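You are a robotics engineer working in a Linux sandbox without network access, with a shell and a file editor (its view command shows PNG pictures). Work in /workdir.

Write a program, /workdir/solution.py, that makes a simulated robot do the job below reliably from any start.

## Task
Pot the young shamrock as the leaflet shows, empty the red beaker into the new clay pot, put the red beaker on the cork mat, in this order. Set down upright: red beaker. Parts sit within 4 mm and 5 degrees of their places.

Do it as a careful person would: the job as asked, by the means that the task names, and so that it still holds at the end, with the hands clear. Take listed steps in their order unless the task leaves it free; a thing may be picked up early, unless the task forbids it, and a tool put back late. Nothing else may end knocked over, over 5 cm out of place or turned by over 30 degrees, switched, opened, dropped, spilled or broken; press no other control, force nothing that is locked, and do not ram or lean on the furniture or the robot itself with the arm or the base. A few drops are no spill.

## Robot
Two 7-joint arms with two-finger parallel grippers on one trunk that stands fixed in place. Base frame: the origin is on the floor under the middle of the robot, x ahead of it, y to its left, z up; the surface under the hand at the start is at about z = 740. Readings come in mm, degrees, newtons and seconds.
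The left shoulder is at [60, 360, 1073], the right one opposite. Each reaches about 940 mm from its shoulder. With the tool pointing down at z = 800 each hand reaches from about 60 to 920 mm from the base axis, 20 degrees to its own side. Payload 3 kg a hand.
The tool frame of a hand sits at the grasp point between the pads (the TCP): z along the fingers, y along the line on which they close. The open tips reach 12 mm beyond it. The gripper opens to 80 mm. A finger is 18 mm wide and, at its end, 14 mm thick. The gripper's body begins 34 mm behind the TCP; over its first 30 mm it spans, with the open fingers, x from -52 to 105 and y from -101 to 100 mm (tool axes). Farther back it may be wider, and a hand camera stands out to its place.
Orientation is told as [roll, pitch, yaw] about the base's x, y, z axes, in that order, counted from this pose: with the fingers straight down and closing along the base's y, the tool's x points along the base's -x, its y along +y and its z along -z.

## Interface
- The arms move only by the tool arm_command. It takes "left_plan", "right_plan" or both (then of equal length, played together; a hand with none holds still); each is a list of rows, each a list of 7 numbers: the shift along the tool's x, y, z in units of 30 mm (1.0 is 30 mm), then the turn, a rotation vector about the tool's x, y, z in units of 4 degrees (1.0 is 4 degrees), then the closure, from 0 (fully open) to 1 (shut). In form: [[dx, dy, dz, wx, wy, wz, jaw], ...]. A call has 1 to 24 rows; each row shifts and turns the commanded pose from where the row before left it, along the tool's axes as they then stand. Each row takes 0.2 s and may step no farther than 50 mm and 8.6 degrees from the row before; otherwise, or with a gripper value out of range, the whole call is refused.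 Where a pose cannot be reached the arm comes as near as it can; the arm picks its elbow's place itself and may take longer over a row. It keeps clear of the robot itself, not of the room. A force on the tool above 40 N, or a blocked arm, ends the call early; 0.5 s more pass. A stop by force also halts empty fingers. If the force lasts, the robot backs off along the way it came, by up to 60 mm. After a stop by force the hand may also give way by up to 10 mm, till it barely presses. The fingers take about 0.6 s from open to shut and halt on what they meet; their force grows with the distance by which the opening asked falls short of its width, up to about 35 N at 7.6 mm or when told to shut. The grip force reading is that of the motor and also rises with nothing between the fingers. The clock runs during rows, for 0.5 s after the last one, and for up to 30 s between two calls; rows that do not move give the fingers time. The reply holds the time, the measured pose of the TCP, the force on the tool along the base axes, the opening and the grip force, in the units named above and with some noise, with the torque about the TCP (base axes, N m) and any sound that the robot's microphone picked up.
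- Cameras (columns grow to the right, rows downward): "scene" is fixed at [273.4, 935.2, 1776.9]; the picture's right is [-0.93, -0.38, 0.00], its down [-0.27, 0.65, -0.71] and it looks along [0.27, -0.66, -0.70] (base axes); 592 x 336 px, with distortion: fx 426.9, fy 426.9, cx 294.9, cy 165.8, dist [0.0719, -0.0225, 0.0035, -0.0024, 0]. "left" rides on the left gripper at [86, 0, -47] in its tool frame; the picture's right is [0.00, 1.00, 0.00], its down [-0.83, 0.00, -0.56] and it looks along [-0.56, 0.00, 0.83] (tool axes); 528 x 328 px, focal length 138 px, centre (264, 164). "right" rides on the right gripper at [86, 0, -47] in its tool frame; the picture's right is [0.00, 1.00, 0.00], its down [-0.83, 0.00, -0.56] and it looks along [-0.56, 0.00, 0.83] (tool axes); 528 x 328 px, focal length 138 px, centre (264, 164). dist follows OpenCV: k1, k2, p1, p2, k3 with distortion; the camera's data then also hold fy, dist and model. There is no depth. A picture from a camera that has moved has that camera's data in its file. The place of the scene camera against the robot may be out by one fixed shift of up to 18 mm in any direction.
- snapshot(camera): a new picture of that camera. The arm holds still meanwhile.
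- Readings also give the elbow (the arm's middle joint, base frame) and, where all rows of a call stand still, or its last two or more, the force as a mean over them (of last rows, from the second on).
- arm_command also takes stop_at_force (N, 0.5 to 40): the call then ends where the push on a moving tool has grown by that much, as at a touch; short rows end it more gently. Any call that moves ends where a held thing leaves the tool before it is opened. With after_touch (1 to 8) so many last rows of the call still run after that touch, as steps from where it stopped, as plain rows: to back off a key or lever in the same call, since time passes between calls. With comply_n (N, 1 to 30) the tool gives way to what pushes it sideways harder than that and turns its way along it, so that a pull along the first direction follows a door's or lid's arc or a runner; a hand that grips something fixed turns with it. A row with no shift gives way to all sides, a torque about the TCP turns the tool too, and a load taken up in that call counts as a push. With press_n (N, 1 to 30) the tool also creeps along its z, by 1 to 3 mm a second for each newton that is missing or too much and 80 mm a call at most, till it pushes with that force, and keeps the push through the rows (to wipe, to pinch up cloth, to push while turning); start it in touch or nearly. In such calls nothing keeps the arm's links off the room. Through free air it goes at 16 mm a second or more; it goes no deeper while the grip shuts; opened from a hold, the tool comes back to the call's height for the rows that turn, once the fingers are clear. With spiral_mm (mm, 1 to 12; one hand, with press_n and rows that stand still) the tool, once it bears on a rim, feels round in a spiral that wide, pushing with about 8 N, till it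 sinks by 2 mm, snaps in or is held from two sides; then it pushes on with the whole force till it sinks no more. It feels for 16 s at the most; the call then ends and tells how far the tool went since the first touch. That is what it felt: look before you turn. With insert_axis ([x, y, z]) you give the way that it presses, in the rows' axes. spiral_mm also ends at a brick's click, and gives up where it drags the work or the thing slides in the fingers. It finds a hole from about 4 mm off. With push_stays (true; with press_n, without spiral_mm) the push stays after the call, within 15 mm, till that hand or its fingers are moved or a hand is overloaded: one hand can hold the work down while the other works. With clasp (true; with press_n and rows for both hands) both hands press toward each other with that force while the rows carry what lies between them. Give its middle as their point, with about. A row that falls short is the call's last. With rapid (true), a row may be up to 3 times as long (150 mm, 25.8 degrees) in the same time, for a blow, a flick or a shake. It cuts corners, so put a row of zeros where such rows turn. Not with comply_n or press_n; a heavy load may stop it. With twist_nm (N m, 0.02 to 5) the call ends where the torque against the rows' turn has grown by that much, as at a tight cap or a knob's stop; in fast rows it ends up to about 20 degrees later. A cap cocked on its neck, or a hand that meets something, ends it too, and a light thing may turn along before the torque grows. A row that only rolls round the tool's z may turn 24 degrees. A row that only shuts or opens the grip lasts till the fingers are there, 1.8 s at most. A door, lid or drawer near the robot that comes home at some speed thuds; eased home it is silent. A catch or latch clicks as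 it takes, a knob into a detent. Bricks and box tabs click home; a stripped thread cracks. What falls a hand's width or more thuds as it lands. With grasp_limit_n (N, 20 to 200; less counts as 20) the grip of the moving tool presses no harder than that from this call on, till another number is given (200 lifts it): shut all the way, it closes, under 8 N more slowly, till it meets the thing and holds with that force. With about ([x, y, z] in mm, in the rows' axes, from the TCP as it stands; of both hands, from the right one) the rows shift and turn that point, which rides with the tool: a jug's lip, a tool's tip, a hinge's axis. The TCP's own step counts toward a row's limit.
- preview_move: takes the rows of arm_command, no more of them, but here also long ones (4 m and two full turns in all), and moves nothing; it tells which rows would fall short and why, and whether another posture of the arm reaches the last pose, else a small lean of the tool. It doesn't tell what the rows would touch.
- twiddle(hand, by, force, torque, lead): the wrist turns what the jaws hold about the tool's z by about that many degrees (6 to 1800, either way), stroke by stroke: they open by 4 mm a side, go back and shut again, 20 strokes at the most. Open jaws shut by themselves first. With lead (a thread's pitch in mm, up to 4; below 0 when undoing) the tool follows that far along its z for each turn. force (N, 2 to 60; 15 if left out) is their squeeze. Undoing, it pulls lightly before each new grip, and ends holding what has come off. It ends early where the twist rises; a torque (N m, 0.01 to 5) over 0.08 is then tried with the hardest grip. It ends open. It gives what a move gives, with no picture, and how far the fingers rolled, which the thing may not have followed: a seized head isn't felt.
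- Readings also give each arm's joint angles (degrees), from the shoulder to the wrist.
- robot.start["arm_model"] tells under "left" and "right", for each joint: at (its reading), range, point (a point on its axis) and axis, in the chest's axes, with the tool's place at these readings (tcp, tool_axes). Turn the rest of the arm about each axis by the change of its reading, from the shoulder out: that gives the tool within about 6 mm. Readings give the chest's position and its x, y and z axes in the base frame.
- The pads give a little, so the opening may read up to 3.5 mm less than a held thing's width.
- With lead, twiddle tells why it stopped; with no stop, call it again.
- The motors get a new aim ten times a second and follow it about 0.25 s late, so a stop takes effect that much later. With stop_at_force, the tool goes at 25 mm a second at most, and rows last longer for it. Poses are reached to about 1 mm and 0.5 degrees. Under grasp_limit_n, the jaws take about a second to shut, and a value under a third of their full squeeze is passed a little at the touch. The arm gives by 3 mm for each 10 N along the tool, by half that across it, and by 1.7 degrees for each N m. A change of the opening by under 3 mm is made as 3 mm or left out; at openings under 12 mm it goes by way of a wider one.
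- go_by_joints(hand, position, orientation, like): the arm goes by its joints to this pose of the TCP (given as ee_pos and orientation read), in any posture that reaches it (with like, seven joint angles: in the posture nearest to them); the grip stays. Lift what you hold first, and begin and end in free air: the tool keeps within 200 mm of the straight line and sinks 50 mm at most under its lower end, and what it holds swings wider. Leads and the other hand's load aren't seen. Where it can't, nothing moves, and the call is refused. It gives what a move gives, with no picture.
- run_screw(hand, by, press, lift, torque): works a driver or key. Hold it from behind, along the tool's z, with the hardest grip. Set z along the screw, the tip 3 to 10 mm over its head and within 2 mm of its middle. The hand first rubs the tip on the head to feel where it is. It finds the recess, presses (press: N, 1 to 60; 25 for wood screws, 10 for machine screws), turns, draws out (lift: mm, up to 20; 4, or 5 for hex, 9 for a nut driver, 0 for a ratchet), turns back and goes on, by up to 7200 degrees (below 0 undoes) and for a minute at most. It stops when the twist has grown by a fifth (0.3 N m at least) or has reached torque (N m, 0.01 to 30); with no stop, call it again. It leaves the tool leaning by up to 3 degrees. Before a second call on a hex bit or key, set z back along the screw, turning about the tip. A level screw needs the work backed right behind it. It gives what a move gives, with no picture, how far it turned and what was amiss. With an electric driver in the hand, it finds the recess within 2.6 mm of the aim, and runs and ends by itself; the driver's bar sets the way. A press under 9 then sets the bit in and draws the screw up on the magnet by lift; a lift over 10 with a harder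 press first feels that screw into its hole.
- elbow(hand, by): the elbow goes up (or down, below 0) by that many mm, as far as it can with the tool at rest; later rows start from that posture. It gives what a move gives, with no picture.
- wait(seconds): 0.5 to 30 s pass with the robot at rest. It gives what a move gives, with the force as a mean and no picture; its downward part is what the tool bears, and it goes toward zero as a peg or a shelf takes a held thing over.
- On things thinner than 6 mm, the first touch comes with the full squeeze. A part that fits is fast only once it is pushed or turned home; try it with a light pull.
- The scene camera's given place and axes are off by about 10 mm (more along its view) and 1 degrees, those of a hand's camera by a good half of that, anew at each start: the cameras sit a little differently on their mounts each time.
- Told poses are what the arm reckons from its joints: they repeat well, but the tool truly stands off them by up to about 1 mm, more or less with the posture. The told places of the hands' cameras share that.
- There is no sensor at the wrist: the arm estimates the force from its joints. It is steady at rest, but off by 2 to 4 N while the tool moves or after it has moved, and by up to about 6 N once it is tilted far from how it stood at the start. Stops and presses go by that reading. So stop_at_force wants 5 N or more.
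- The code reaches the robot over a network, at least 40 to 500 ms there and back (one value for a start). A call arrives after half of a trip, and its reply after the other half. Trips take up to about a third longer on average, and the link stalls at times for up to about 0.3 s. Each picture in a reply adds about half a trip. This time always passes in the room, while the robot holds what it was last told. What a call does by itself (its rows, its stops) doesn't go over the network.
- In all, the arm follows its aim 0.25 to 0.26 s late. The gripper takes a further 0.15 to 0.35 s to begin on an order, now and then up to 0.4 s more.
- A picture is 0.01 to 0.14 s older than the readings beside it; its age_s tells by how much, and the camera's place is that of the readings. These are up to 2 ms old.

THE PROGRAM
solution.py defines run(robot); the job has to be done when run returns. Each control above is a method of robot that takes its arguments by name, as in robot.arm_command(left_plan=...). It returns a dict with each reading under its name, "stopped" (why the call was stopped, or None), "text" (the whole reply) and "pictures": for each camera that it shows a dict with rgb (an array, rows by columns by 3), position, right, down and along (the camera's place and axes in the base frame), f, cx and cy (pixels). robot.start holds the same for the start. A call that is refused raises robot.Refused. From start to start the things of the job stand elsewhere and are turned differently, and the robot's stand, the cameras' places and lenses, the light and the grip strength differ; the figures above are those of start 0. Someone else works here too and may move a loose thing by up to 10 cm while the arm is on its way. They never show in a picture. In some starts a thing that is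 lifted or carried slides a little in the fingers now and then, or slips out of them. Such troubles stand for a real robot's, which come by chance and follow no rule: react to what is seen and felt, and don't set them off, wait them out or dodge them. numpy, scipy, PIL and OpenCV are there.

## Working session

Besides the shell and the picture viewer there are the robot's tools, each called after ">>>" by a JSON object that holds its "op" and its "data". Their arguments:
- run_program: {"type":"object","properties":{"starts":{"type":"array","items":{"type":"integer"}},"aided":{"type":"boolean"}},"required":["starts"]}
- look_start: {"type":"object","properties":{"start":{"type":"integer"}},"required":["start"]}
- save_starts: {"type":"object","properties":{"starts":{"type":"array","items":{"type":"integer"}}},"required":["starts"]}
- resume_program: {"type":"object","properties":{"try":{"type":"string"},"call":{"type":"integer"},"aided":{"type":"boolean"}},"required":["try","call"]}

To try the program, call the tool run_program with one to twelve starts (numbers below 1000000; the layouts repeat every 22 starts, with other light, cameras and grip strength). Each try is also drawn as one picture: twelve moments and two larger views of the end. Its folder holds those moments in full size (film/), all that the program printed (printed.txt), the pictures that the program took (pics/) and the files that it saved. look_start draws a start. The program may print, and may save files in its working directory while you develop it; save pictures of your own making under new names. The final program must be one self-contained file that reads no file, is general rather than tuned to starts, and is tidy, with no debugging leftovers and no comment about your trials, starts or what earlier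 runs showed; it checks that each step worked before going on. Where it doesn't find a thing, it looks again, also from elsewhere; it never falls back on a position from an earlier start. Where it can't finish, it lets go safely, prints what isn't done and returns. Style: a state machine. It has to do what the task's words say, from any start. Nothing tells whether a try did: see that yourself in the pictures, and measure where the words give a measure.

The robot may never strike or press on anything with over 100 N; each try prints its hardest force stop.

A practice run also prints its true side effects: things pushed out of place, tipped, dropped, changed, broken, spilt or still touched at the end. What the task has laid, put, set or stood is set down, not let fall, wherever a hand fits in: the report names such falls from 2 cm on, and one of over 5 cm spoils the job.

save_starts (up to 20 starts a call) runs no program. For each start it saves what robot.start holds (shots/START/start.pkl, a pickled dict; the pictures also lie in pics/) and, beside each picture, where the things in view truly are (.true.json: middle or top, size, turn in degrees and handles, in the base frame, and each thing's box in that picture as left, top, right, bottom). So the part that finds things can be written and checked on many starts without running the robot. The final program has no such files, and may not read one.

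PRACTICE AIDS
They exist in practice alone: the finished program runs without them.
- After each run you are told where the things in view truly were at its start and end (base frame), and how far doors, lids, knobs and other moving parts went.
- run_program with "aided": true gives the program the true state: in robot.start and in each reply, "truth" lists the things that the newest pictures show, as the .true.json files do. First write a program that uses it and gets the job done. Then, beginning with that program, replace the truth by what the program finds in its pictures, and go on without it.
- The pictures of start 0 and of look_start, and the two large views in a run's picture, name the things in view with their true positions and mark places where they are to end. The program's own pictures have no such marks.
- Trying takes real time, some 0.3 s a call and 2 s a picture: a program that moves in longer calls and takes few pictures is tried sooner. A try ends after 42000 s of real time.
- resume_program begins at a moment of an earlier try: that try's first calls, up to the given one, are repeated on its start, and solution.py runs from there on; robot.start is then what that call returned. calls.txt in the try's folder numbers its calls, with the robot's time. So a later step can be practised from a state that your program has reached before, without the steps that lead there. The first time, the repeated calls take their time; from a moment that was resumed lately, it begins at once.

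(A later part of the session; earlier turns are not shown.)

```bash
cd /workdir; cat src/50_job.py
```

```text
# --------------------------------------------------------------------------------------------------------- job

STEPS = ("saucer", "pot", "drainage disc", "coir disc", "shamrock", "label", "soil", "soil", "beaker")

# What each part is aimed at while it is carried. The beaker hides its goals, so it goes by the last look at them.
BEARERS = {"saucer": ["stand"], "pot": ["stand", "saucer"], "drainage disc": ["stand", "pot"],
           "coir disc": ["stand", "pot"], "shamrock": ["stand", "pot"], "label": ["stand"], "soil": [], "beaker": []}

# How far a thing may sit from its place, how near those are brought that can be corrected, and in how many tries.
TOLERANCE, NEARLY, PATIENCE = 4.0, 20.0, 6
AIMS = {"saucer": 2.0, "pot": 2.2, "drainage disc": 2.5, "coir disc": 2.2, "shamrock": 2.0, "label": 2.5, "beaker": 3.0}

# How far off its place a disc leaves no room for a nudge between itself and the wall, and may still lie in the pot.
CRAMPED, POTTED = 8.0, 50.0

# Where the left camera surveys the table from, with the hand's azimuth and lean; the right one mirrors it.
SURVEY = (((570, 330, 1080), 0, -8), ((700, 400, 1050), -80, -15), ((600, 60, 1080), -15, -15),
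          ((720, -10, 1040), 75, -10), ((550, 200, 1010), -25, 12))
CLOSE_UPS = ((-50, 110, 180), (0, 0, 200), (-50, -110, 180))
PARKED = (430.0, 480.0, 1120.0)
LANDMARKS = ("saucer", "pot", "beaker", "stand", "mat")
TALL = ("saucer", "pot", "shamrock", "label", "beaker")

# The tool's axes that an empty hand may choose from.
STANCES = [leaning(azimuth, lean) for azimuth in range(0, 360, 20) for lean in (-28, -14, 0, 14)]

# Where the label's stem feels for its slot, along and across it.
DABS = ((0, 0), (0, 1.8), (0, -1.8), (0, 3.6), (0, -3.6), (2.5, 0), (-2.5, 0))

# The force that counts as a touch, and the darkness of soil.
TOUCH, SOIL = 7.0, 0.967


class Stuck(Exception):
    """The job cannot go on."""


class Job:
    """The state machine. Each state is a method that returns the next state."""

    def __init__(self, robot):
        self.robot, self.readings = robot, dict(robot.start)
        self.arms = [Arm(robot, side, self.readings) for side in ("left", "right")]
        self.cameras = {arm: Camera() for arm in self.arms}
        self.world, self.ground, self.doubted = World(), None, set()
        self.todo, self.flaws, self.jolted = list(STEPS), [], False
        self.tries, self.alarms, self.stumbles, self.pours = Counter(), Counter(), 0, []
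        self.arm = self.name = self.transfer = self.handling = self.asides = self.held = self.delivery = None

    def run(self):
        state = self.survey
        try:
            while state:
                state = state()
        except (Stuck, self.robot.Refused) as reason:
            print("Stopped:", reason)
            self.give_up()
        for arm in self.arms:
            self.park(arm)
        for line in self.flaws + [step + ": not done" for step in dict.fromkeys(self.todo)]:
            print(line)

    # States

    def survey(self):
        """Look over the table with both hands, calibrate their cameras and find every thing."""
        views = self.sweep()
        for camera in self.cameras.values():
            camera.white = learn_white([view for view in views if view.camera is camera])
        for name in LANDMARKS:
            self.world[name] = search(name, views, self.world, margin=12)[0]
        fit(views, self.world, dict.fromkeys(LANDMARKS, RESTING), (8, 6, 4, 3, 2, 1.5), tuple(self.cameras.values()))
        missing = [name for name in [*SEARCHES, "drainage disc"] if name != "block" and not self.find(name, views)]
        for name in missing:
            self.world.pop(name, None)
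        for name in missing:
            if name != "leaflet" and not self.seek(name):
                raise Stuck("cannot find the " + name)
        turns = [self.world["stand"] @ upright(yaw=yaw) for yaw in (0, 180)]
        self.world["stand"] = max(turns, key=lambda pose: darkness(views, self.world, apply(pose, SLOT[None])))
        self.ground = cv2.convexHull(np.vstack([apply(pose, SHAPES[name].skin)[:, :2]
                                                for name, pose in self.world.items()]).astype(np.float32))
        if not self.examine("shamrock"):
            self.doubted.add("shamrock")
        return self.locate

    def locate(self):
        """Find again whatever is not where it was thought to be; what bears other things comes first."""
        while self.doubted:
            name = min(self.doubted, key=list(SHAPES).index)
            stacked = name in ("pot", *DISCS) and name in self.stack()
            if not (stacked and self.examine(name, "stand") or self.seek(name)):
                raise Stuck("cannot find the " + name)
            self.doubted.remove(name)
        return self.judge

    def judge(self):
        """A step is done when its thing has been seen in its place; one that is nearly there is tried again.

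        After the shamrock has fallen on the pot, it is stood aside while the parts below its place are checked.
        """
        step, miss = self.todo[0], self.miss()
        final = miss < NEARLY and self.tries[step] >= PATIENCE
        if miss < (TOLERANCE if final else AIMS.get(step, TOLERANCE)):
            self.todo.pop(0)
        elif final:
            self.flaws.append("%s: %.0f mm off its place" % (self.todo.pop(0), miss))
        elif self.jolted and POTTED < miss < np.inf:
            self.todo[:0] = "pot", "coir disc"
        else:
            return self.choose
        self.jolted = False
        return self.proceed

    def proceed(self):
        """Turn to the next step. A part that is in the stack already is measured afresh."""
        if not self.todo or self.todo[0] not in self.stack():
            return self.choose if self.todo else self.review
        self.doubted.add(self.todo[0])
        return self.locate

    def choose(self):
        """Plan the next transfer: the next step itself, or one that makes room for it."""
        step = self.todo[0]
        self.tries[step] += 1
        if self.tries[step] > 2 * PATIENCE:
            raise Stuck("too many tries at the " + step)
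        if step == "saucer" and self.miss() < NEARLY:
            return self.press
        name, goals = self.task()
        self.transfer = self.plan(name, goals) or self.miss() > TOLERANCE and self.plan(name, goals, daring=True)
        if not self.transfer:
            if self.miss() > NEARLY:
                raise Stuck("no way to handle the " + step)
            self.tries[step] = PATIENCE
            return self.judge
        self.arm, self.name = self.transfer.arm, self.transfer.name
        self.asides = None if self.transfer.goals is goals else self.transfer.goals
        self.world[self.name], self.handling = self.transfer.start, handling_of(self.name, self.world)
        return self.approach

    def approach(self):
        """Bring the open jaws round the thing by stages, looking at each whether it is still there."""
        arm, name, grip = self.arm, self.name, self.transfer.grip
        before, opening = backed(grip, STANDOFF), self.handling.gap
        rise = max(0.0, SHAPES[name].height + 12 - apply(before, gripper_points(opening))[:, 2].min())
        rise, up = (30.0, self.world[name][2, :3]) if toppled(name, self.world) else (rise, UP)
        stages = densified([shifted(before, up * rise), before, grip][int(rise < 5):], step=30)
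        if not self.travel(arm, self.world[name] @ stages[0], self.transfer.joints, opening):
            return self.recover
        for stage in [*stages[1:], grip]:
            view = self.look(arm)
            self.watch(view)
            if (self.doubted or not self.confirm(name, view, faint=stage is grip)
                    or not arm.follow([self.world[name] @ stage], step=10, stop_at_force=TOUCH)):
                return self.recover
        return self.grasp

    def grasp(self):
        """Close the jaws and lift; their opening and the camera tell whether the thing is held."""
        arm, handling = self.arm, self.handling
        arm.set_jaws(0, grasp_limit_n=handling.squeeze)
        if not handling.widths[0] < arm.opening < handling.widths[1]:
            return self.recover
        self.held = inverse(arm.pose) @ self.world[self.name] @ frame(UP * -SQUEEZED * (handling is RIGHTING))
        self.stumbles = 0
        if arm.follow([shifted(arm.pose, UP * 24)], step=8) and self.weigh_up(self.look(arm)):
            return self.carry
        return self.recover

    def carry(self):
        """Take the thing to just above its goal, and correct that by sight until both agree."""
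        arm, name = self.arm, self.name
        bearers = BEARERS[self.todo[0]] if self.asides is None else ["block"] * (name == "label")
        for looks in range(6):
            if self.todo[0] == "soil" and self.asides is None and self.slid():
                return self.divert
            start = arm.pose @ self.held
            goals = self.task()[1] if self.asides is None else self.asides
            self.delivery = plan_delivery(arm, name, start, goals, self.world)
            if not self.delivery:
                return self.divert
            if not arm.follow(self.delivery.path @ inverse(self.held), step=25, turn=5):
                return self.recover
            end = self.delivery.path[-1]
            distance, angle = apart(start, shifted(end, UP * (start - end)[2, 3]))
            if looks == 5 or looks and distance < 2.5 and angle < 2:
                uses = {"label": self.nudge, "pot": self.dump, "beaker": self.pour}
                return self.set_down if goals.shape[1] == 1 else uses[name]
            view = self.look(arm)
            if not self.weigh_up(view):
                return self.recover
            if not all(self.confirm(bearer, view) for bearer in bearers):
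                if not self.seek(bearers[0]):
                    self.doubted.add(bearers[0])
                    return self.divert
                if "block" in bearers or name == "saucer" and not self.workable():
                    return self.divert

    def divert(self):
        """Head for a free spot: the thing has served its turn, or this grip will not do for its goal."""
        self.stumbles += 1
        self.asides = self.free_places()
        return self.carry if self.stumbles <= 6 else self.recover

    def press(self):
        """Jiggle the saucer home with the fingertips. One that is wedged aslant looks shifted toward its high side."""
        saucer = self.world["saucer"] = upright(*place_of(self.world["saucer"])[:2], self.seat()[2, 3])
        above = place_of(saucer) + 34 * heading(bearing(place_of(saucer - self.seat()))) + UP * 22
        if self.go_to(np.array([backed(frame(above, axes), 12) for axes in STANCES]), opening=4):
            self.arm.follow([shifted(self.arm.pose, UP * -24)], step=1.5, stop_at_force=TOUCH)
            self.arm.follow([shifted(self.arm.pose, UP * -8)], step=0.6, shake=4.0)
            self.arm.follow([shifted(self.arm.pose, UP * STANDOFF)], step=10)
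        self.name, self.asides = "saucer", None
        self.tries["saucer"] += PATIENCE // 2
        return self.check

    def nudge(self):
        """Lower the label's stem behind a disc, push, and draw back the same way."""
        arm = self.arm
        above, behind, home = np.array([self.delivery.path[-1], *self.delivery.goal]) @ inverse(self.held)
        if arm.follow([behind], step=5, stop_at_force=TOUCH):
            arm.follow([home], step=1)
            arm.follow([behind], step=2)
        self.doubted.add(self.todo[0])
        return self.divert if arm.follow([above], step=10) else self.recover

    def dump(self):
        """Shake the discs out of the pot onto the table, and start afresh from the pot."""
        tools = self.delivery.goal @ inverse(self.held)
        dumped = (self.arm.follow(tools[:-2], step=15, turn=4) and self.arm.follow(tools[-2:], linger=10, shake=4.0)
                  and self.arm.follow(shifted(tools[::-1], UP * 60), step=15, turn=4))
        for disc in DISCS[:DISCS.index(self.todo[0]) + 1]:
            self.world[disc] = upright(*place_of(self.delivery.goal[0])[:2], TABLE)
            self.doubted.add(disc)
        self.todo, self.asides = list(STEPS[STEPS.index("pot"):]), None
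        self.tries = Counter(dump=self.tries["dump"] + 1)
        return self.carry if dumped else self.recover

    def pour(self):
        """Tip the beaker slowly, shaking it, with its lip between the leaves and the rim, and right it again.

        A tipped beaker may slide toward the leaves, so it goes by short moves and is measured after each.
        """
        def move(poses, **options):
            return self.arm.follow(poses @ inverse(self.held), **options) and self.weigh_up(self.look(self.arm))

        goal, first = self.delivery.goal, len(LEAD_IN)
        legs = goal[first + 1:HALF + 1 if self.todo[1] == "soil" else None].reshape(-1, LEG // 2, 4, 4)
        poured = (move(goal[:first], step=15, turn=4) and move(goal[first:first + 1], step=5, turn=1.5)
                  and all(move(leg, linger=3.4, shake=4.5) for leg in legs))
        if poured:
            self.robot.wait(seconds=1.0)
            self.todo.pop(0)
            self.pours.append(goal)
        reached = np.argmin([apart(self.arm.pose @ self.held, pose)[1] for pose in goal])
        # The way back needs only one pass along the rim. An empty beaker takes it higher up, clear of the heap.
        swept = STAGES[reached::-1, 3] < 1
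        back = goal[reached::-1][~swept | np.logical_and.accumulate(swept)]
        rise = 0 if self.todo[0] == "soil" else 40
        return self.carry if move(shifted(back, UP * rise), step=10, turn=3.5) and poured else self.recover

    def set_down(self):
        """Lower the thing until it rests, let go and draw back."""
        arm, name, goal = self.arm, self.name, self.delivery.goal[0]
        level = (self.seat() if self.asides is None else self.asides[0, 0])[2, 3]
        overshoot = 1.5 * (goal[2, 3] < level + 1 and name != "shamrock")
        tool = goal @ inverse(self.held)
        aim = self.feel_for_slot(tool) if name == "label" and goal[2, 2] > 0.5 else tool
        if aim is not None:
            arm.follow([shifted(aim, UP * -overshoot)], step=5, stop_at_force=TOUCH)
        if not self.holding():
            return self.recover
        if (arm.pose - tool)[2, 3] > (20 if self.handling is RIGHTING else 4) and self.stumbles < 6:
            self.stumbles += 1
            arm.follow([shifted(arm.pose, UP * 20)], step=10)
            return self.carry
        self.world[name] = upright(*place_of(goal)[:2], level, yaw_of(goal))
        self.release()
        return self.check

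    def check(self):
        """Measure where the thing has come to rest. The floor of the beaker shows red if the soil is out."""
        bearers = [] if self.asides is not None else ["mat" if self.name == "beaker" else "stand"]
        views = self.examine(self.name, *bearers)
< truncated lines 286-341 >
... = self.todo[0]
        if step == "soil":
            return "beaker", pourings(self.world, *self.pours[-1:])
        if step in DISCS and self.miss() < NEARLY:
            return "label", nudgings(step, self.world[step], self.seat())
        return step, seatings(step, self.seat())

    def plan(self, name, goals, daring=False):
        """A transfer toward the goals.

        An awkward stand is moved first, what has toppled is stood aside, and a disc that defies nudges is dumped.
        """
        step, arms, world, ground = self.todo[0], self.arms, self.world, self.ground
        for arm in arms:
            arm.daring = daring or handling_of(name, world) is RAISING
        awkward = step == "saucer" and self.tries[step] < PATIENCE and not self.workable()
        astray = step in DISCS and TOLERANCE < self.miss() < POTTED and self.tries["dump"] < 3
        stubborn = astray and (self.miss() > CRAMPED or self.tries[step] >= PATIENCE)
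        loose = [thing for thing in reversed(self.todo) if thing not in ("soil", "label")]
        if self.jolted or toppled(name, world):
            return plan_step(arms, name, free_placings(arms, name, world, ground, True), world, ground, [*loose, name])
        return (awkward and plan_stand(arms, world, ground)
                or stubborn and plan_dump(arms, world, ground)
                or plan_step(arms, name, goals, world, ground, loose)
                or astray and not stubborn and plan_dump(arms, world, ground))

    def free_places(self):
        """The goals of putting the held thing aside."""
        world = self.world.moved(self.name, self.arm.pose @ self.held)
        return free_placings([self.arm], self.name, world, self.ground, self.handling is RAISING)

    # Looking

    def look(self, arm):
        picture = self.robot.snapshot(camera=arm.side)["pictures"][arm.side]
        load = World({self.name: arm.pose @ self.held} if self.held is not None and arm is self.arm else {})
        return View(picture, self.cameras[arm], arm.pose, arm.opening, load)

    def sweep(self):
        """Pictures of the whole table."""
        views = []
        for arm in self.arms:
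            for eye, azimuth, lean in SURVEY:
                axes = leaning(azimuth * arm.outward, lean)
                tool = frame(np.multiply(eye, (1, arm.outward, 1)) - axes @ LENS, axes)
                self.travel(arm, tool, arm.chain.solve(tool[None])[0][0])
                views.append(self.look(arm))
        return views

    def look_from(self, eye, target):
        """A picture from a given place, as a list that is empty if no hand gets there."""
        tools = [frame(eye - axes @ LENS, axes) for axes in STANCES if (axes @ GAZE) @ unit(target - eye) > 0.925]
        return [self.look(self.arm)] if self.go_to(np.array(tools)) else []

    def find(self, name, views, region=TABLE_REGION, base=TABLE):
        """Search the views for a thing that stands at some height. True if it is found."""
        if name == "drainage disc":
            result = fit_holes(views, region, frame(UP * base))
            found = result.support > 0.65
        else:
            pose, score = search(name, views, self.world, LEAFLET_REGION if name == "leaflet" else region, base)
            pose = shifted(pose, UP * LABEL_RISE * (name == "label" and base == TABLE))
            result = fit(views, self.world.moved(name, pose), {name: RESTING})[name]
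            found = score > 0.3 and (result.support > SURE or name in ("shamrock", "leaflet"))
        if found:
            self.note(name, result.pose)
        return found

    def note(self, name, pose):
        """Enter a thing's new pose, and take along what it bears or belongs to."""
        if name in ("stand", "block") and name in self.world:
            pose = pose @ upright(yaw=180 * (abs(wrapped(yaw_of(pose) - yaw_of(self.world[name]))) > 90))
        if name in ROUND and name in self.world:
            pose = pose @ upright(yaw=yaw_of(self.world[name]) - yaw_of(pose))
        if name in self.world and "stand" in self.world and name in (stack := self.stack()):
            change = pose @ inverse(self.world[name])
            self.world.update({part: change @ self.world[part] for part in stack[stack.index(name):]})
        if name == "label" and (name not in self.world or apart(self.world[name], self.world["block"])[0] < 10):
            pose = pose @ upright(yaw=180 * (yaw_of(pose) > 0))
            self.world["block"] = shifted(pose, UP * -LABEL_RISE)
        self.world[name] = pose

    def confirm(self, name, view, faint=False):
        """False if a view shows that a thing is not where it is thought to be; else its pose is refined."""
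        result = measure(name, view, self.world.without(*view.load))
        if result.count < FEW or toppled(name, self.world) or name == "shamrock" and result.pose[2, 3] > TABLE + 20:
            return True
        near = np.linalg.norm(place_of(result.pose - self.world[name])) < 7
        if near and result.support > (0.7 if name == "stand" else SURE):
            # Seen at a slant, holes tell too little of their distance to go by.
            self.note(name, self.world[name] if name == "drainage disc" else result.pose)
            return True
        return near and faint and result.support > GONE or not self.alarm(name)

    def alarm(self, name):
        """Whether to heed a view that misses a thing: one found again and again in one step is just hard to see."""
        self.alarms[len(self.todo), name] += 1
        return self.alarms[len(self.todo), name] <= 2

    def watch(self, view):
        """Doubt the tall things on the table that a view shows to be gone."""
        for name in set(TALL) & set(self.world) - {self.name, *self.stack()}:
            if np.linalg.norm(place_of(self.world[name]) - view.eye) < 400:
                result = fit_leaves(view, self.world) if name == "shamrock" else measure(name, view, self.world)
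                if result.count >= FEW and result.support < GONE and self.alarm(name):
                    self.doubted.add(name)

    def examine(self, name, *bearers):
        """Measure a thing, and those that bear it, from close above; the list of views is empty if it is not there."""
        foot = place_of(self.world[name])
        eye = foot + UP * (FOLIAGE_EYE if name == "shamrock" else SHAPES[name].height + 190)
        for view in self.look_from(eye - 130 * self.world[name][:3, 1] * (name == "label"), foot):
            self.watch(view)
            self.doubted.update(bearer for bearer in bearers if not self.confirm(bearer, view))
            result = (fit_foliage(view, self.world[name]) if name == "shamrock"
                      else measure(name, view, self.world, RESTING))
            if result.support > SURE:
                self.note(name, result.pose)
                return [view]
        return []

    def seek(self, name):
        """Look for a thing round its last place, then all over the table. True if it is found."""
        def found(views, region, base=TABLE):
            if name not in LYING:
                return self.inspect(name, views, region) if name in ROUND else self.find(name, views, region, base)
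            standing = self.find(name, views, region, base) and self.examine(name)
            if base == TABLE:
                return standing or self.inspect(name, views, region)
            # Higher up, it stands straight only in its seat.
            return standing and name in self.stack()

        if name in self.world:
            views, last = [], self.world[name]
            for side in (1, -1):
                views += self.look_round(place_of(last), side)
                familiar = views and name != "shamrock" and (name not in ROUND or name in self.stack())
                result = familiar and measure(name, views[-1], self.world)
                if result and result.count >= FEW and result.support > 0.75:
                    # A glance past a load is too coarse for small corrections.
                    if self.held is None or np.linalg.norm(place_of(result.pose - last)) > 5:
                        self.note(name, result.pose)
                    return True
            if views and (last[2, 3] > TABLE + 3 and found(views, surroundings(last, 140), last[2, 3])
                          or found(views, surroundings(last, 240))):
                return True
        return self.held is None and found(self.sweep(), TABLE_REGION)

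    def inspect(self, name, views, region):
        """Look from three sides at the likeliest place of a thing that may have fallen. True if it is there."""
        place = place_of(fit_holes(views, region, frame(UP * TABLE)).pose if name == "drainage disc"
                         else search(name, views, World(), region)[0])
        views = [view for eye in CLOSE_UPS for view in self.look_from(place + eye + UP * SHAPES[name].height, place)]
        rest = self.world.without(name, *self.doubted)
        fitter = {"shamrock": fit_toppled, "label": fit_label}.get(name, partial(fit_fallen, name))
        result = views and fitter(views, rest, place)
        if result and result.support > 0.65:
            self.note(name, result.pose)
        return result and result.support > 0.65

    def look_round(self, target, side):
        """A picture of a place from one side, as a list that is empty if no hand gets there."""
        if self.held is None:
            return self.look_from(target + (-130, 70 * side, 320), target)
        arm = self.arm
        delivery = plan_peek(arm, self.name, arm.pose @ self.held, target, side, self.world)
        return [self.look(arm)] if delivery and arm.follow(delivery.path @ inverse(self.held)) else []

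    def weigh_up(self, view):
        """Measure how the thing sits in the hand. False if it is not there."""
        name, handling = self.name, self.handling
        if not self.holding() or handling is RIGHTING:
            return self.holding()
        # The shamrock hangs loosely, and stands up on its foot again when it is let go.
        pivot = view.load[name] if name == "shamrock" else view.tool
        result = fit_brim(view) if name == "beaker" else measure(name, view, view.load, handling.play, pivot)
        # The label may be seen at so flat an angle that only a clear slide tells more than the grip does.
        if result.support > SURE and (name != "label" or apart(result.pose, view.load[name])[0] > 3):
            standing = upright(*place_of(result.pose), yaw_of(view.load[name]))
            self.held = inverse(view.tool) @ (standing if name == "shamrock" else result.pose)
        return True

    def slid(self):
        """Whether the thing has moved far from where it was gripped."""
        return apart(self.held, inverse(self.transfer.grip))[0] > 4

    # Moving

    def go_to(self, tools, opening=80):
        """Take either empty hand to one of some poses. True if one got there."""
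        for arm in sorted(self.arms, key=lambda arm: (arm is not self.arm, -arm.outward * tools[0, 1, 3])):
            choice = plan_pose(arm, tools, opening, self.world)
            if choice and self.travel(arm, *choice, opening):
                return True
        return False

    def travel(self, arm, tool, joints, opening=80):
        """Take an empty hand to a pose, straight if that is free and else from above. True if it got there."""
        for other in self.arms:
            if other is not arm:
                self.park(other)
        self.arm, arm.closure = arm, 1 - opening / 80
        way = densified([arm.pose, tool])
        posture = passable(arm, arm.joints, way, self.world)
        if (posture is None or posture_change(posture, joints) > 0.8
                or self.world.clearance(way, gripper_points(80), 40.0).min() < 25):
            high = aloft(tool)
            arm.follow([aloft(arm.pose)])
            posture = passable(arm, joints, [tool, high], World())
            if posture is None or not arm.swing(high, posture):
                return False
            return arm.follow([shifted(tool, UP * min(90, (high - tool)[2, 3]))]) and arm.follow(
                [tool], step=8, stop_at_force=TOUCH)
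        return arm.follow([tool], step=45, turn=8)

    def feel_for_slot(self, tool):
        """Dab the label's stem round its slot. The tool's goal, moved over to where the stem went in; or None."""
        arm = self.arm
        for dab in DABS:
            aim = shifted(tool, self.delivery.goal[0, :3, :2] @ dab)
            arm.follow([shifted(aim, UP * 18)], step=5)
            arm.follow([shifted(aim, UP * 8)], step=1.5, stop_at_force=TOUCH - 1)
            if not self.holding() or (arm.pose - tool)[2, 3] < 11:
                return shifted(tool, place_of(arm.pose - tool) * (1, 1, 0))
            arm.follow([shifted(arm.pose, UP * 5)], step=5)
        return None

    def park(self, arm):
        tool = frame(np.multiply(PARKED, (1, arm.outward, 1)), POINTING_DOWN)
        if apart(arm.pose, tool)[0] > 20:
            arm.follow([aloft(arm.pose)])
            arm.swing(tool, arm.chain.solve(tool[None])[0][0])

    def release(self):
        """Open the jaws and draw back. Leaves that are wedged on a finger keep the jaws apart, and are shaken off."""
        arm, gripped = self.arm, self.arm.closure == 1
        for opening in self.handling.release if gripped else ():
            arm.set_jaws(opening)
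        self.held = None
        arm.follow([backed(arm.pose, STANDOFF)], step=10)
        for _ in range(8 if gripped and self.handling is RIGHTING else 0):
            arm.set_jaws(0)
            wedged = arm.opening > 10
            arm.set_jaws(80)
            if not wedged:
                break
            arm.follow([arm.pose], linger=8, shake=15.0)

    def let_go(self):
        """Lower whatever is still held until it rests or the open hand would fit no deeper, and release it."""
        arm, name = self.arm, self.name
        if self.held is not None:
            load = arm.pose @ self.held
            self.world[name] = self.world.settled(name, load)
            if self.holding():
                way = densified([arm.pose, shifted(arm.pose, UP * (self.world[name] - load)[2, 3])], step=3)
                gaps = self.world.without(name).clearance(way, gripper_points(self.handling.release[-1]))
                arm.follow([way[np.append(gaps[1:] < 1, True).argmax()]], step=5, stop_at_force=TOUCH)
        self.release()

    def holding(self):
        return self.held is not None and not self.arm.slipped and self.arm.opening > self.handling.widths[0] - 2

    def give_up(self):
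        """Put whatever is still held down on a free spot."""
        if self.holding():
            load = self.arm.pose @ self.held
            delivery = plan_delivery(self.arm, self.name, load, self.free_places(), self.world)
            if delivery:
                self.arm.follow(delivery.path @ inverse(self.held))
            self.let_go()


def run(robot):
    Job(robot).run()
```

```bash
cd /workdir; sed -n 266,345p src/50_job.py; cat /tmp/xg.sh; cat /tmp/xf.sh; cat /tmp/lf.sh
```

```text
        level = (self.seat() if self.asides is None else self.asides[0, 0])[2, 3]
        overshoot = 1.5 * (goal[2, 3] < level + 1 and name != "shamrock")
        tool = goal @ inverse(self.held)
        aim = self.feel_for_slot(tool) if name == "label" and goal[2, 2] > 0.5 else tool
        if aim is not None:
            arm.follow([shifted(aim, UP * -overshoot)], step=5, stop_at_force=TOUCH)
        if not self.holding():
            return self.recover
        if (arm.pose - tool)[2, 3] > (20 if self.handling is RIGHTING else 4) and self.stumbles < 6:
            self.stumbles += 1
            arm.follow([shifted(arm.pose, UP * 20)], step=10)
            return self.carry
        self.world[name] = upright(*place_of(goal)[:2], level, yaw_of(goal))
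        self.release()
        return self.check

    def check(self):
        """Measure where the thing has come to rest. The floor of the beaker shows red if the soil is out."""
        bearers = [] if self.asides is not None else ["mat" if self.name == "beaker" else "stand"]
        views = self.examine(self.name, *bearers)
        if not views:
            self.doubted.add(self.name)
        elif self.todo == ["beaker"] and darkness(views, self.world, apply(self.world["beaker"], ring(12, 6))) > SOIL:
            if len(self.pours) < 3:
                self.todo.insert(0, "soil")
            else:
                self.flaws.append("soil: some seems to be left in the beaker")
        return self.locate

    def recover(self):
        """A move was cut short. With the thing still in hand, find another way; else draw back and look again."""
        if self.holding():
            self.stumbles += 1
            if self.stumbles < 6:
                return self.carry if self.stumbles < 3 else self.divert
        dropped = self.held is not None and self.name == self.todo[0] == "shamrock"
        self.let_go()
        self.jolted |= dropped and self.miss() < 2 * SHAPES["pot"].radius
        self.doubted.add(self.name)
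        return self.locate

    def review(self):
        """Make sure that the pour has left the shamrock in its place; with soil round it, it cannot be moved again."""
        if not (self.examine("shamrock", "stand")
                and apart(self.world["shamrock"], self.world["stand"] @ SEATS["shamrock"])[0] < TOLERANCE):
            self.flaws.append("shamrock: seems to be off its place after the pour")

    # What the states share: goals

    def seat(self):
        """The place of the thing of the present step; a part of the stack also keeps near to the one below it."""
        step = self.todo[0]
        if step not in SEATS:
            return shifted(self.world["mat"], UP * SHAPES["mat"].height)
        seat = self.world["stand"] @ SEATS[step]
        below = seat if step in ("saucer", "label") else self.world[STEPS[STEPS.index(step) - 1]]
        return shifted(seat, place_of(below - seat) * (1, 1, 0) / 3)

    def stack(self):
        """The stand and the parts that it bears, from the bottom up."""
        return ["stand"] + [part for part, seat in SEATS.items()
                            if part in self.world and apart(self.world[part], self.world["stand"] @ seat)[0] < NEARLY]

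    def workable(self):
        return workable(self.arms, self.world, self.world["stand"])

    def miss(self):
        """How far the thing of the present step is from its place."""
        step = self.todo[0]
        if step == "soil" or toppled(step, self.world):
            return np.inf
        return np.linalg.norm(place_of(self.world[step] - self.seat()))

    def task(self):
        """The thing to take in hand for the present step, and its goals."""
        step = self.todo[0]
        if step == "soil":
            return "beaker", pourings(self.world, *self.pours[-1:])
        if step in DISCS and self.miss() < NEARLY:
            return "label", nudgings(step, self.world[step], self.seat())
#!/bin/bash
cd /workdir; L=$(grep -n -m1 "== label" runs/$1/log.txt); n=${L%%:*}; V=$(head -$n runs/$1/log.txt | grep -o " v[0-9]* " | tail -1 | tr -dc 0-9); echo "$L"
(python3 mkresume.py $1 $V label; echo "SEED=1;N=20;LIMIT=500;SPAN=(.2,1);$2"; cat /tmp/x_l.py) > /tmp/tail.py; ./build.sh debug /tmp/tail.py
#!/bin/bash
# xf.sh RUN 'settings'
cd /workdir; L=$(grep -n -m1 "== shamrock" runs/$1/log.txt); n=${L%%:*}; V=$(head -$n runs/$1/log.txt | grep -o " v[0-9]* " | tail -1 | tr -dc 0-9); echo "$L"
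(python3 mkresume.py $1 $V shamrock; echo "STUB=0;SEED=1;N=20;LIMIT=650;SPAN=(.3,1);$2"; cat /tmp/x_f.py) > /tmp/tail.py; ./build.sh debug /tmp/tail.py
#!/bin/bash
grep -v "confirm\|weigh_up\|^ *$\|watch\|survey\|REL\|carry -> rec\|thud" $(ls -d /workdir/runs/*/ | tail -${1:-1} | head -1)log.txt | grep -v "seek.*True\|SEEN\|examine.*True\|find v" | sed -E 's/^ *[0-9.]+ //; s/TRUEMISS //; s/shamrock/S/g; s/ intool.*//; s/\(.s cpu\)//; s/arm_command //; s/array//; s/ tcp .*//; s/stopped in row.*\): //' | cut -c1-120
```

```bash
cd /workdir; cat src/40_planner.py
```

```text
# ------------------------------------------------------------------------------------------------------- grips

# A way to take a thing: the tool's pose in the thing's frame, and how much it is disliked.
Grip = namedtuple("Grip", "tool cost")

# How a thing is handled: its grips, the jaws' opening before the grip, on the thing and by stages after it, the
# squeeze, how far above its seat it may be let go where the hand fits no deeper, and its play in the tool's axes.
# The beaker may cling to one pad, so the jaws close in on it again to nudge it off.
Handling = namedtuple("Handling", "grips gap widths release squeeze drop play")

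# The hand does not reach the pot's floor. A disc that falls flat may skid far aside, so it is let go tipped.
TIPPED = 9.0

# How far things move along their x while they are let go: away from a hand at the rim, or toward a low edge.
DRIFTS = {"saucer": -0.7, "pot": -0.5, "drainage disc": -0.3, "coir disc": 1.7}


def wall_grips(point, azimuth, lean, depth, sways=(0,)):
    """One finger on each side of a wall that faces an azimuth; the fingers lean inward and may sway along it."""
    return [Grip(backed(frame(point, leaning(azimuth + 180, lean) @ turning(UP * side) @ turning((0, sway, 0))),
                        abs(sway) / 7 - depth), abs(sway) / 20) for side in (90, -90) for sway in sways]


def disc_grips(height):
    """The more the hand leans in the pot, the farther the disc has to fall; the last leans only serve to fetch it."""
    return [Grip(backed(frame(UP * (height - 4 + max(0, lean - 12) / 7), leaning(0, TIPPED + lean, camera_up)), 10),
                 abs(lean) / 5) for lean in (0, 7, -7, 14, -14, 19, 25, 31) for camera_up in (False, True)]


def tuft_grip(azimuth, radius, aside, height, skew, lean, cost):
    """A pinch on one tuft of leaves: the root ball is too soft to be gripped."""
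    place = radius * heading(azimuth) + aside * heading(azimuth + 90) + UP * height
    return Grip(frame(place, leaning(azimuth + 180 + skew, lean)), cost)


def edge_grip(y, azimuth, lean, cost):
    """A pinch across the lying label, with the fingertips almost on the ground."""
    axes = leaning(azimuth, lean, True)
    height = 0.7 - (corners(fingers(0)[0]) @ axes[2]).min()
    return Grip(inverse(LYING["label"]) @ frame((0, y, height), axes), cost)


HANDLING = {
    "stand": Handling([grip for azimuth, radius in ((0, 77.7), (90, 77.7), (180, 77.7), (270, 93.6)) for grip in
                       wall_grips(RECESS + radius * heading(azimuth) + UP * 21, azimuth, 0, 0, (0, 20, -20))],
                      68, (17, 56), (66,), 200, 0, (6, 1, 4, 3, 6, 2)),
    "saucer": Handling(wall_grips((68.7, 0, 26.4), 0, 27, 2), 22, (2.5, 9), (18,), 200, 20, (6, 0.7, 4, 5, 8, 2)),
    "pot": Handling(wall_grips((67.5, 0, 86), 0, 7, 5), 34, (4.5, 12), (24,), 200, 0, (6, 1, 4, 8, 8, 2)),
    "drainage disc": Handling(disc_grips(12), 78, (51, 58), (57, 62), 20, 36, (3, 1, 3, 0, 0, 0)),
    "coir disc": Handling(disc_grips(13), 78, (51, 58), (57, 62), 20, 24, (3, 1, 3, 0, 0, 0)),
    "shamrock": Handling([tuft_grip(17, 13, -1.5, 104, -11, 22, 0), tuft_grip(17, 13, -1.5, 104, -11, 29, 0.3),
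                          tuft_grip(165, 12, 2, 110, -4, 23, 2), tuft_grip(165, 12, 2, 110, -4, 29, 2.3),
                          tuft_grip(235, 13.5, 0, 105, -13, 13, 6), tuft_grip(306, 14, -6, 107, -13, 15, 10),
                          tuft_grip(306, 14, -6, 107, -13, 24, 12), tuft_grip(91, 8, 0, 109, -18, 15, 16)],
                         80, (28, 41), (44, 80), 20, 0, (4, 4, 1, 3, 3, 0)),
    "label": Handling([Grip(frame(UP * height, leaning(90, lean)), cost)
                       for lean, height, cost in ((20, 38, 0), (28, 38, 1), (35, 38, 2), (13, 42, 1.5), (7, 47, 3),
                                                  (19, 48, 3), (28, 48, 3), (-19, 48, 3), (-28, 48, 3))],
                      72, (52, 57), (68,), 200, 0, (3, 0.5, 3, 0.5, 6, 1)),
    "beaker": Handling([Grip(backed(frame(UP * 70, leaning(0, 89.5, True)), 2), 0)],
                       80, (49, 58), (80, 62, 80, 62, 80), 200, 0, (6, 0.5, 2, 1, 8, 1)),
}
DISCS = ("drainage disc", "coir disc")
ROUND = ("saucer", "pot", *DISCS, "beaker")

# A toppled shamrock is taken by its uppermost leaves, only to be stood up again. Its x axis is then taken to be
# level, and the jaws squeeze it some way toward its foot.
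RIGHTING = HANDLING["shamrock"]._replace(widths=(22, 76), grips=[
    Grip(upright(yaw=roll) @ frame((0, -19, 81), leaning(84, lean, camera_up)), abs(lean - 40) / 12 + abs(roll) / 8)
    for roll in (0, 30, -30) for lean in range(30, 121, 15) for camera_up in (False, True)])
SQUEEZED = 15.0

# Only the first grip on a fallen label can stand it in its block; the others serve to lay it elsewhere.
RAISING = HANDLING["label"]._replace(gap=64, widths=(40, 57), grips=[edge_grip(18, -90, 50, 0)] + [
    edge_grip(0, azimuth, lean, abs(lean) / 15) for azimuth in range(0, 360, 90) for lean in (0, -20, 20, 35, 48)])

# The pour: at each tilt of the beaker, how far its lip is from the pot's axis and above the pot's foot, and where it
# is in its sweep along the rim. Soil heaps up steeply, so the lip goes to and fro while most of it flows; the last
# crumbs lock together and only slide off a very steep wall.
POUR = np.array([(0, 104, 250, 1), (30, 94, 226, 1), (60, 76, 168, 1), (80, 64, 122, 1), (100, 62, 95, 1),
                 (115, 63.5, 101, 1), (117.5, 64.5, 102, 0), (120, 65, 104, 1), (122.5, 65.5, 106, 0),
                 (125, 66.5, 109, 1), (127.5, 67.5, 112, 0), (140, 72, 125, 0), (152, 72, 141, 0)])
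LEAD_IN = (0, 0.5, 1, 1.5, 2, 3)
LEG = 6
STAGES = np.transpose([np.interp([*LEAD_IN, *4 + np.arange(8 * LEG + 1) / LEG], range(len(POUR)), column)
                       for column in POUR.T])
LIP = np.array([29.0, 0.0, 140.0])

# One heap would reach the rim, so the soil goes to two places. The stages at which the lip is midway in its sweep,
# and at which half of the soil is out.
MIDWAY, HALF = len(LEAD_IN) + 3 * LEG // 2, len(LEAD_IN) + 3 * LEG

# The ways to pour: where the lip ends, seen from the shamrock, on which side the hand is, and how wide the sweep is.
# The best come first: a narrow sweep makes a high heap, and the last crumbs glance off leaves that reach far out.
POURS = sorted(product(range(0, 360, 10), (90, -90, 60, -60), (65, 48, 30)),
               key=lambda pour: FOLIAGE[pour[0] // 10] - pour[2] / 2)

# The tilts of the pot while discs are shaken out of it, and how far its foot is from where they come to lie.
DUMP = ((0, 0), (25, 50), (50, 90), (75, 120), (85, 130), (100, 160), (100, 210))


def toppled(name, world):
    return name in LYING and world[name][2, 2] < 0.9999


def handling_of(name, world):
    return (RAISING if name == "label" else RIGHTING) if toppled(name, world) else HANDLING[name]


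def spins(pose, step=15):
    return np.array([pose @ upright(yaw=yaw) for yaw in range(0, 360, step)])


def aspects(name, world):
    """The poses that a thing may be said to have: a round one has many, and the faces of a fallen label are alike."""
    if name in ROUND:
        return spins(world[name], 6 if name in DISCS else 15)
    return spins(world[name], 180 if handling_of(name, world) is RAISING else 360)


def placings(name, pose):
    """The goals of setting a thing down. A goal is a sequence of the thing's poses."""
    return (spins(pose) if name in ROUND + ("shamrock",) else pose[None])[:, None]


def seatings(name, pose):
    """The goals of bringing a thing to its seat."""
    tip = frame((-DRIFTS.get(name, 0.0), 0, 0), turning((0, TIPPED * (name in DISCS), 0)))
    return placings(name, pose) @ tip


def nudgings(name, disc, seat):
    """The goals of pushing a disc in the pot to its seat with the label's stem, which gets deeper than a finger."""
    goals = []
    for skew, lean, face in product((0, 15, -15, 30, -30), (28, 24, 32), (0, 180)):
        line = upright(*place_of(disc), bearing(place_of(seat - disc)) - 90 + skew)
        way = place_of(inverse(line) @ seat)[1]
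        # The stem's face meets the disc's upper edge 5 mm above the stem's end.
        touch = frame((0, -SHAPES[name].radius, SHAPES[name].height), turning((-lean, 0, 0))) @ frame((0, -2, -5))
        goals.append([line @ shifted(touch, (0, y, 0)) @ upright(yaw=face) for y in (-1.0, way)])
    return np.array(goals)


def pourings(world, earlier=None):
    """The goals of pouring, well away from an earlier one."""
    def stage(side, sweep, tilt, radius, height, share):
        # The beaker is skewed so that the hand stays off the leaves, and rolled so that the hand need not go so far.
        sense = np.sign(side)
        lip = upright(yaw=sense * sweep * share) @ upright(-radius, 0, height, -9 * sense)
        roll = side + (85 * sense - side) * share * sweep / 100
        return lip @ frame(axes=turning((0, tilt, 0))) @ upright(*-LIP, roll)

    swings = {kind: np.array([stage(*kind, *row) for row in STAGES]) for kind in {pour[1:] for pour in POURS}}
    middle = place_of(world["pot"]) + place_of(world["shamrock"] - world["pot"]) * (0.5, 0.5, 0)
    goals = np.array([upright(*middle, yaw_of(world["shamrock"]) + end + 180) @ swings[side, sweep]
                      for end, side, sweep in POURS])
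    if earlier is None:
        return goals
    return goals[np.linalg.norm(apply((goals - earlier)[:, MIDWAY], LIP[None])[:, 0], axis=1) > 72]


# ---------------------------------------------------------------------------------------------------- planning

STANDOFF = 45.0

Transfer = namedtuple("Transfer", "cost arm name start grip joints goals")
Delivery = namedtuple("Delivery", "path goal")


def densified(poses, step=25.0, turn=10.0):
    dense = [poses[0]]
    for first, second in zip(poses, poses[1:]):
        count = int(max(np.divide(apart(first, second), (step, turn)))) + 1
        dense += [blend(first, second, share / count) for share in range(1, count + 1)]
    return np.array(dense)


def aloft(tool):
    """A tool pose, raised until the hand passes over everything on the table."""
    return shifted(tool, UP * max(0.0, TABLE + 350 - 100 * tool[2, 2] ** 2 - tool[2, 3]))


def assess(arm, tools, riders, world, margin):
    """The cost of each sequence of tool poses, infinite if it is out of reach or too tight, and its first posture."""
    count, length = tools.shape[:2]
    costs, joints, gaps = np.full(count, np.inf), np.zeros((count, 7)), np.zeros(count)
    near = np.linalg.norm(place_of(backed(tools, HAND)) - arm.chain.shoulder, axis=-1).max(axis=1) < REACH
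    gaps[near] = [world.clearance(sequence, riders).min() for sequence in tools[near]]
    free = gaps >= margin * arm.caution
    if free.any():
        postures, strain = arm.chain.solve(tools[free].reshape(-1, 4, 4), arm.caution)
        strain[arm.chain.clearance(postures, world) < 6 * arm.caution] = np.inf
        costs[free] = strain.reshape(-1, length).max(axis=1) + 20 / (gaps[free] + 5)
        joints[free] = postures[::length]
    return costs, joints


def passable(arm, joints, tools, world):
    """The last posture on a way through tool poses; None if the arm cannot follow it or would touch something."""
    postures, strain = arm.chain.trace(joints, densified(tools), arm.caution)
    free = np.isfinite(strain) and arm.chain.clearance(postures, world).min() > 5 * arm.caution - 1
    return postures[-1] if free else None


def assess_picks(arm, name, starts, grip, world):
    tools = starts @ grip
    before = backed(tools, STANDOFF)
    keys = np.stack([tools, before, shifted(before, UP * 60), np.array([aloft(tool) for tool in before])], axis=1)
    return assess(arm, keys, gripper_points(handling_of(name, world).gap), world.without(name), 2.0)


def assess_goals(arm, name, goals, grip, world):
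    """The cost and first posture of each goal, and the goals raised to where the hand fits.

    Goals of several poses come in the order of their merit.
    """
    handling, world = HANDLING[name], world.without(name)
    riders = gripper_points(handling.release[-1])
    if goals.shape[1] > 1:
        riders = np.vstack([gripper_points(handling.widths[1]), apply(inverse(grip), SHAPES[name].skin)])
        costs, joints = assess(arm, goals[:, ::3] @ grip, riders, world.without(*DISCS), 1.0)
        for k in np.flatnonzero(np.isfinite(costs)):
            costs[k] += np.inf if passable(arm, joints[k], goals[k] @ grip, world) is None else 0.0
        return costs + np.linspace(0, 15, len(goals)), joints, goals
    goals, tight = goals.copy(), np.ones(len(goals), bool)
    # A thing that has slid upward in the jaws may have to drop that much farther.
    slide = max(0.0, min(each.tool[2, 3] for each in handling.grips) - grip[2, 3])
    for _ in range(int(handling.drop + slide) // 2):
        tools = goals[tight, 0] @ grip
        tight[tight] = (world.clearance(tools, riders, 3.0) < 1.5) | (backed(tools, HAND)[:, 2, 3] < TABLE + WRIST)
        if not tight.any():
            break
        goals[tight, 0, 2, 3] += 2
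    tools = goals[:, 0] @ grip
    return (*assess(arm, np.stack([tools, backed(tools, STANDOFF)], axis=1), riders, world, 1.5), goals)


def carry_path(name, start, end, turn, nod, grip, world):
    """Poses of a thing from start to end: it turns about the vertical, nods on the way and passes low over others."""
    turned = frame(place_of(start), turning(UP * turn) @ start[:3, :3])
    turns = abs(turn) / 10, nod / 4, apart(turned, end)[1] / 20
    count = int(max(np.linalg.norm(place_of(end - start)[:2]) / 25, *turns)) + 2
    shares = np.linspace(0, 1, count)[:, None]
    track = np.array([blend(turned, end, share) for share in shares])
    nods = np.minimum(1.0, 2 * np.sin(np.pi * shares)) * (0, nod, 0)
    track[:, :3, :3] = turning((shares - 1) * turn * UP) @ track[:, :3, :3] @ turning(nods)
    riders = np.vstack([SHAPES[name].skin, apply(grip, gripper_points(HANDLING[name].widths[1]))])
    track[1:-1, 2, 3] = min(start[2, 3], end[2, 3])
    tight = np.ones(count, bool)
    while tight.any():
        tight[tight] = world.clearance(track[tight], riders) < 22
        track[tight, 2, 3] += 8
    heights = maximum_filter1d(track[:, 2, 3], 5)
    track[:, 2, 3] = np.minimum(np.maximum.accumulate(heights), np.maximum.accumulate(heights[::-1])[::-1])
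    return track


def deliver(arm, joints, name, start, goal, grip, world):
    """The way on which an arm takes a held thing from its pose to just above a goal; None if there is none."""
    world = world.without(name)
    turn = wrapped(yaw_of(goal[0]) - yaw_of(start))
    turns = [turn, turn - 360 * np.sign(turn)][:1 + (abs(turn) > 90)]
    # A level hand gets from pointing left to pointing right only by nodding, which the deep beaker allows.
    for nod, turn in product((0, 60) if name == "beaker" else (0,), turns):
        path = carry_path(name, start, goal[0], turn, nod, grip, world)
        if passable(arm, joints, np.concatenate([[start], path, goal]) @ grip, world) is not None:
            return Delivery(path, goal)
    return None


def posture_change(first, second):
    return np.abs(first - second) @ (0.3, 0.3, 1.0, 0.3, 1.5, 0.5, 0.5)


def plan_delivery(arm, name, start, goals, world):
    """The best way to one of the goals for the thing that an arm holds."""
    grip = inverse(start) @ arm.pose
    costs, joints, goals = assess_goals(arm, name, goals, grip, world)
    costs += posture_change(joints, arm.joints) + np.linalg.norm(place_of(goals[:, 0] - start), axis=1) / 100
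    ways = (deliver(arm, arm.joints, name, start, goals[k], grip, world)
            for k in np.argsort(costs)[:40] if np.isfinite(costs[k]))
    return next(filter(None, ways), None)


def plan_transfer(arms, name, goals, world):
    """The best arm and grip to take a thing to one of the goals; None if there is none."""
    starts, options = aspects(name, world), []
    for arm, grip in product(arms, handling_of(name, world).grips):
        pick_costs, picks = assess_picks(arm, name, starts, grip.tool, world)
        if np.isfinite(pick_costs).any():
            goal_costs, places, raised_goals = assess_goals(arm, name, goals, grip.tool, world)
            costs = grip.cost + pick_costs[:, None] + goal_costs + posture_change(picks[:, None], places)
            options += [(Transfer(costs[i, j], arm, name, starts[i], grip.tool, picks[i], goals), raised_goals[j])
                        for i, j in zip(*np.nonzero(np.isfinite(costs)))]
    for transfer, goal in sorted(options, key=lambda option: option[0].cost)[:50]:
        arm, tool = transfer.arm, transfer.start @ transfer.grip
        before = backed(tool, STANDOFF)
        if (passable(arm, transfer.joints, [tool, before, aloft(before)], world.without(name)) is not None
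                and deliver(arm, transfer.joints, name, transfer.start, goal, transfer.grip, world)):
            return transfer
    return None


def free_spots(name, world, ground):
    """Places on the known ground where a thing can be put aside, and the room round it there."""
    spots = raised(grid_of(TABLE_REGION, 20.0), TABLE).reshape(-1, 3)
    spots = spots[[cv2.pointPolygonTest(ground, tuple(spot[:2]), True) > 0.7 * SHAPES[name].radius for spot in spots]]
    room = np.min([world.without(name).distance(spots + UP * z, 180.0, table=False) for z in (3, 80)], axis=0)
    room -= SHAPES[name].radius
    return spots[room > 14], room[room > 14]


def spread_spots(arms, name, world, ground, central):
    """A few free spots, well apart: the roomy and near ones first, and if asked those that both arms reach."""
    spots, room = free_spots(name, world, ground)
    reaches = [np.linalg.norm((spots - arm.chain.shoulder)[:, :2], axis=1) for arm in arms]
    reach = np.max(reaches, axis=0) if central else np.min(reaches, axis=0) + 30
    # The shamrock only hangs by its leaves, so its way is kept short.
    ways = np.linalg.norm(spots - place_of(world[name]), axis=1) / (60 if name == "shamrock" else 300)
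    costs = np.maximum(reach, 730) / 30 + 100 / room + ways
    for _ in range(8):
        if np.isfinite(costs).any():
            spot = spots[costs.argmin()]
            costs[np.linalg.norm(spots - spot, axis=1) < 55] = np.inf
            yield spot


def free_placings(arms, name, world, ground, either_way=False):
    """The goals of setting a thing down on any of a few free spots; the label stands only in its block."""
    if name == "label":
        return spins(shifted(world["block"], UP * LABEL_RISE), 180 if either_way else 360)[:, None]
    spots = spread_spots(arms, name, world, ground, False)
    return np.reshape([spins(frame(spot)) for spot in spots], (-1, 1, 4, 4))


def pickable(arms, name, world):
    return any(np.isfinite(assess_picks(arm, name, aspects(name, world), grip.tool, world)[0]).any()
               for arm, grip in product(arms, handling_of(name, world).grips))


def plan_detour(arms, name, goals, world, ground, other, limit):
    """Put the thing itself, or another one that is in its way, aside, so that the transfer costs less than a limit.

    A toppled thing is laid down again, where a better grip gets at it.
    """
    if not pickable(arms, other, world):
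        return None
    for spot in spread_spots(arms, other, world, ground, other == name):
        options = []
        for yaw in range(0, 360, 60) if other == name and name not in ROUND else [0]:
            aside = upright(*spot, yaw) @ (LYING[name] if other == name and toppled(name, world) else frame())
            second = plan_transfer(arms, name, goals, world.moved(other, aside))
            if second and second.cost < limit:
                any_turn = other in ROUND or other != name
                options.append((second.cost, placings(other, aside) if any_turn else aside[None, None]))
        for _, asides in sorted(options, key=lambda option: option[0]):
            first = plan_transfer(arms, other, asides, world)
            if first:
                return first
    return None


def plan_clearing(arms, name, goals, world, ground, loose):
    """Where no single detour helps, put the loose thing that is nearest to the thing or its goal farther away."""
    def nearness(place):
        return min(np.linalg.norm((place - place_of(pose))[:2]) for pose in (world[name], goals[0, -1]))

    for other in sorted(set(loose) - {name}, key=lambda other: nearness(place_of(world[other]))):
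        for spot in spread_spots(arms, other, world, ground, False):
            if nearness(spot) > max(220.0, nearness(place_of(world[other])) + 50):
                transfer = plan_transfer(arms, other, placings(other, frame(spot)), world)
                if transfer:
                    return transfer
    return None


def plan_step(arms, name, goals, world, ground, loose):
    """The next transfer toward taking a thing to a goal; it may put a loose thing, or this one, aside first."""
    direct = plan_transfer(arms, name, goals, world)
    if direct and direct.cost < 15:
        return direct
    limit = direct.cost - 6 if direct else np.inf
    for other in loose:
        freed = other != name and plan_transfer(arms, name, goals, world.without(other))
        detour = freed and freed.cost < limit and plan_detour(arms, name, goals, world, ground, other, limit)
        if detour:
            return detour
    transfer = name in loose and plan_detour(arms, name, goals, world, ground, name, limit) or direct
    hopeful = not transfer and (name in loose or plan_transfer(arms, name, goals, world.without(*loose)))
    return plan_clearing(arms, name, goals, world, ground, loose) if hopeful else transfer


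def assembled(world, stand):
    return World({**world, "stand": stand, **{name: stand @ seat for name, seat in SEATS.items()}})


def workable(arms, world, stand):
    """Whether, with the stand in this pose, a disc can be nudged any way, the label put in and the soil poured."""
    def easy(name, goals, world):
        transfer = plan_transfer(arms, name, goals, world)
        return transfer and transfer.cost < 16

    done = assembled(world, stand).without("beaker").moved("label", world["label"])
    disc, grip = done["drainage disc"], HANDLING["beaker"].grips[0].tool
    return (easy("label", (stand @ SEATS["label"])[None, None], done)
            and all(easy("label", nudgings("drainage disc", shifted(disc, 4 * heading(azimuth)), disc),
                         done.without("shamrock")) for azimuth in range(0, 360, 90))
            and any(np.isfinite(assess_goals(arm, "beaker", pourings(done), grip, assembled(done, stand))[0]).any()
                    for arm in arms))


def plan_stand(arms, world, ground):
    """The smallest move of the stand that makes it workable; None if there is none."""
    def effort(stand):
        distance, turn = apart(stand, world["stand"])
        reach = min(np.linalg.norm(place_of(stand) - arm.chain.shoulder) for arm in arms)
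        return distance / 44 + turn / 26 + 3 * (distance > 45 or turn > 27) + reach / 200

    stands = [shifted(world["stand"], distance * heading(azimuth)) @ upright(yaw=turn)
              for distance in (0, 30, 44, 70, 100, 140) for azimuth in range(0, 360 if distance else 1, 30)
              for turn in (0, 13, -13, 26, -26, 50, -50, 90, -90, 135, -135, 180)]
    skin = SHAPES["stand"].skin
    for stand in sorted(stands, key=effort) if pickable(arms, "stand", world) else ():
        if (min(cv2.pointPolygonTest(ground, tuple(p[:2]), True) for p in apply(stand, skin[::7])) > -15
                and world.without("stand").clearance(stand[None], skin, table=False)[0] > 10
                and workable(arms, world, stand)):
            transfer = plan_transfer(arms, "stand", stand[None, None], world)
            if transfer:
                return transfer
    return None


def plan_dump(arms, world, ground):
    """The transfer that lays the pot over on a free spot, with the hand on top, and draws it from under the discs."""
    def stage(tilt, shift):
        axes = turning((0, -tilt, 0))
        return frame((shift, 0, 8 - (SHAPES["pot"].skin @ axes[2]).min()), axes)

    swing = np.array([stage(*row) for row in DUMP])
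    goals = [pose @ swing for spot in spread_spots(arms, "pot", world, ground, False) for pose in spins(frame(spot))]
    return goals and plan_transfer(arms, "pot", np.array(goals), world)


def plan_pose(arm, tools, opening, world):
    """The easiest of some poses for an empty hand, and its posture; None if none will do."""
    costs, joints = assess(arm, tools[:, None], gripper_points(opening), world, 12.0)
    best = np.argmin(costs + posture_change(joints, arm.joints))
    return (tools[best], joints[best]) if np.isfinite(costs[best]) else None


def plan_peek(arm, name, start, target, side, world):
    """The way to a pose from which the camera of a loaded hand sees the target past one side of the load."""
    grip = inverse(start) @ arm.pose
    goals = []
    for axes in (spins(start) @ grip)[:, :3, :3]:
        eye = target - 380 * unit(axes @ (GAZE + (0, 0.9 * side, 0)) - 0.3 * UP)
        goals.append([frame(eye - axes @ LENS, axes) @ inverse(grip)])
    return plan_delivery(arm, name, start, np.array(goals), world)
```

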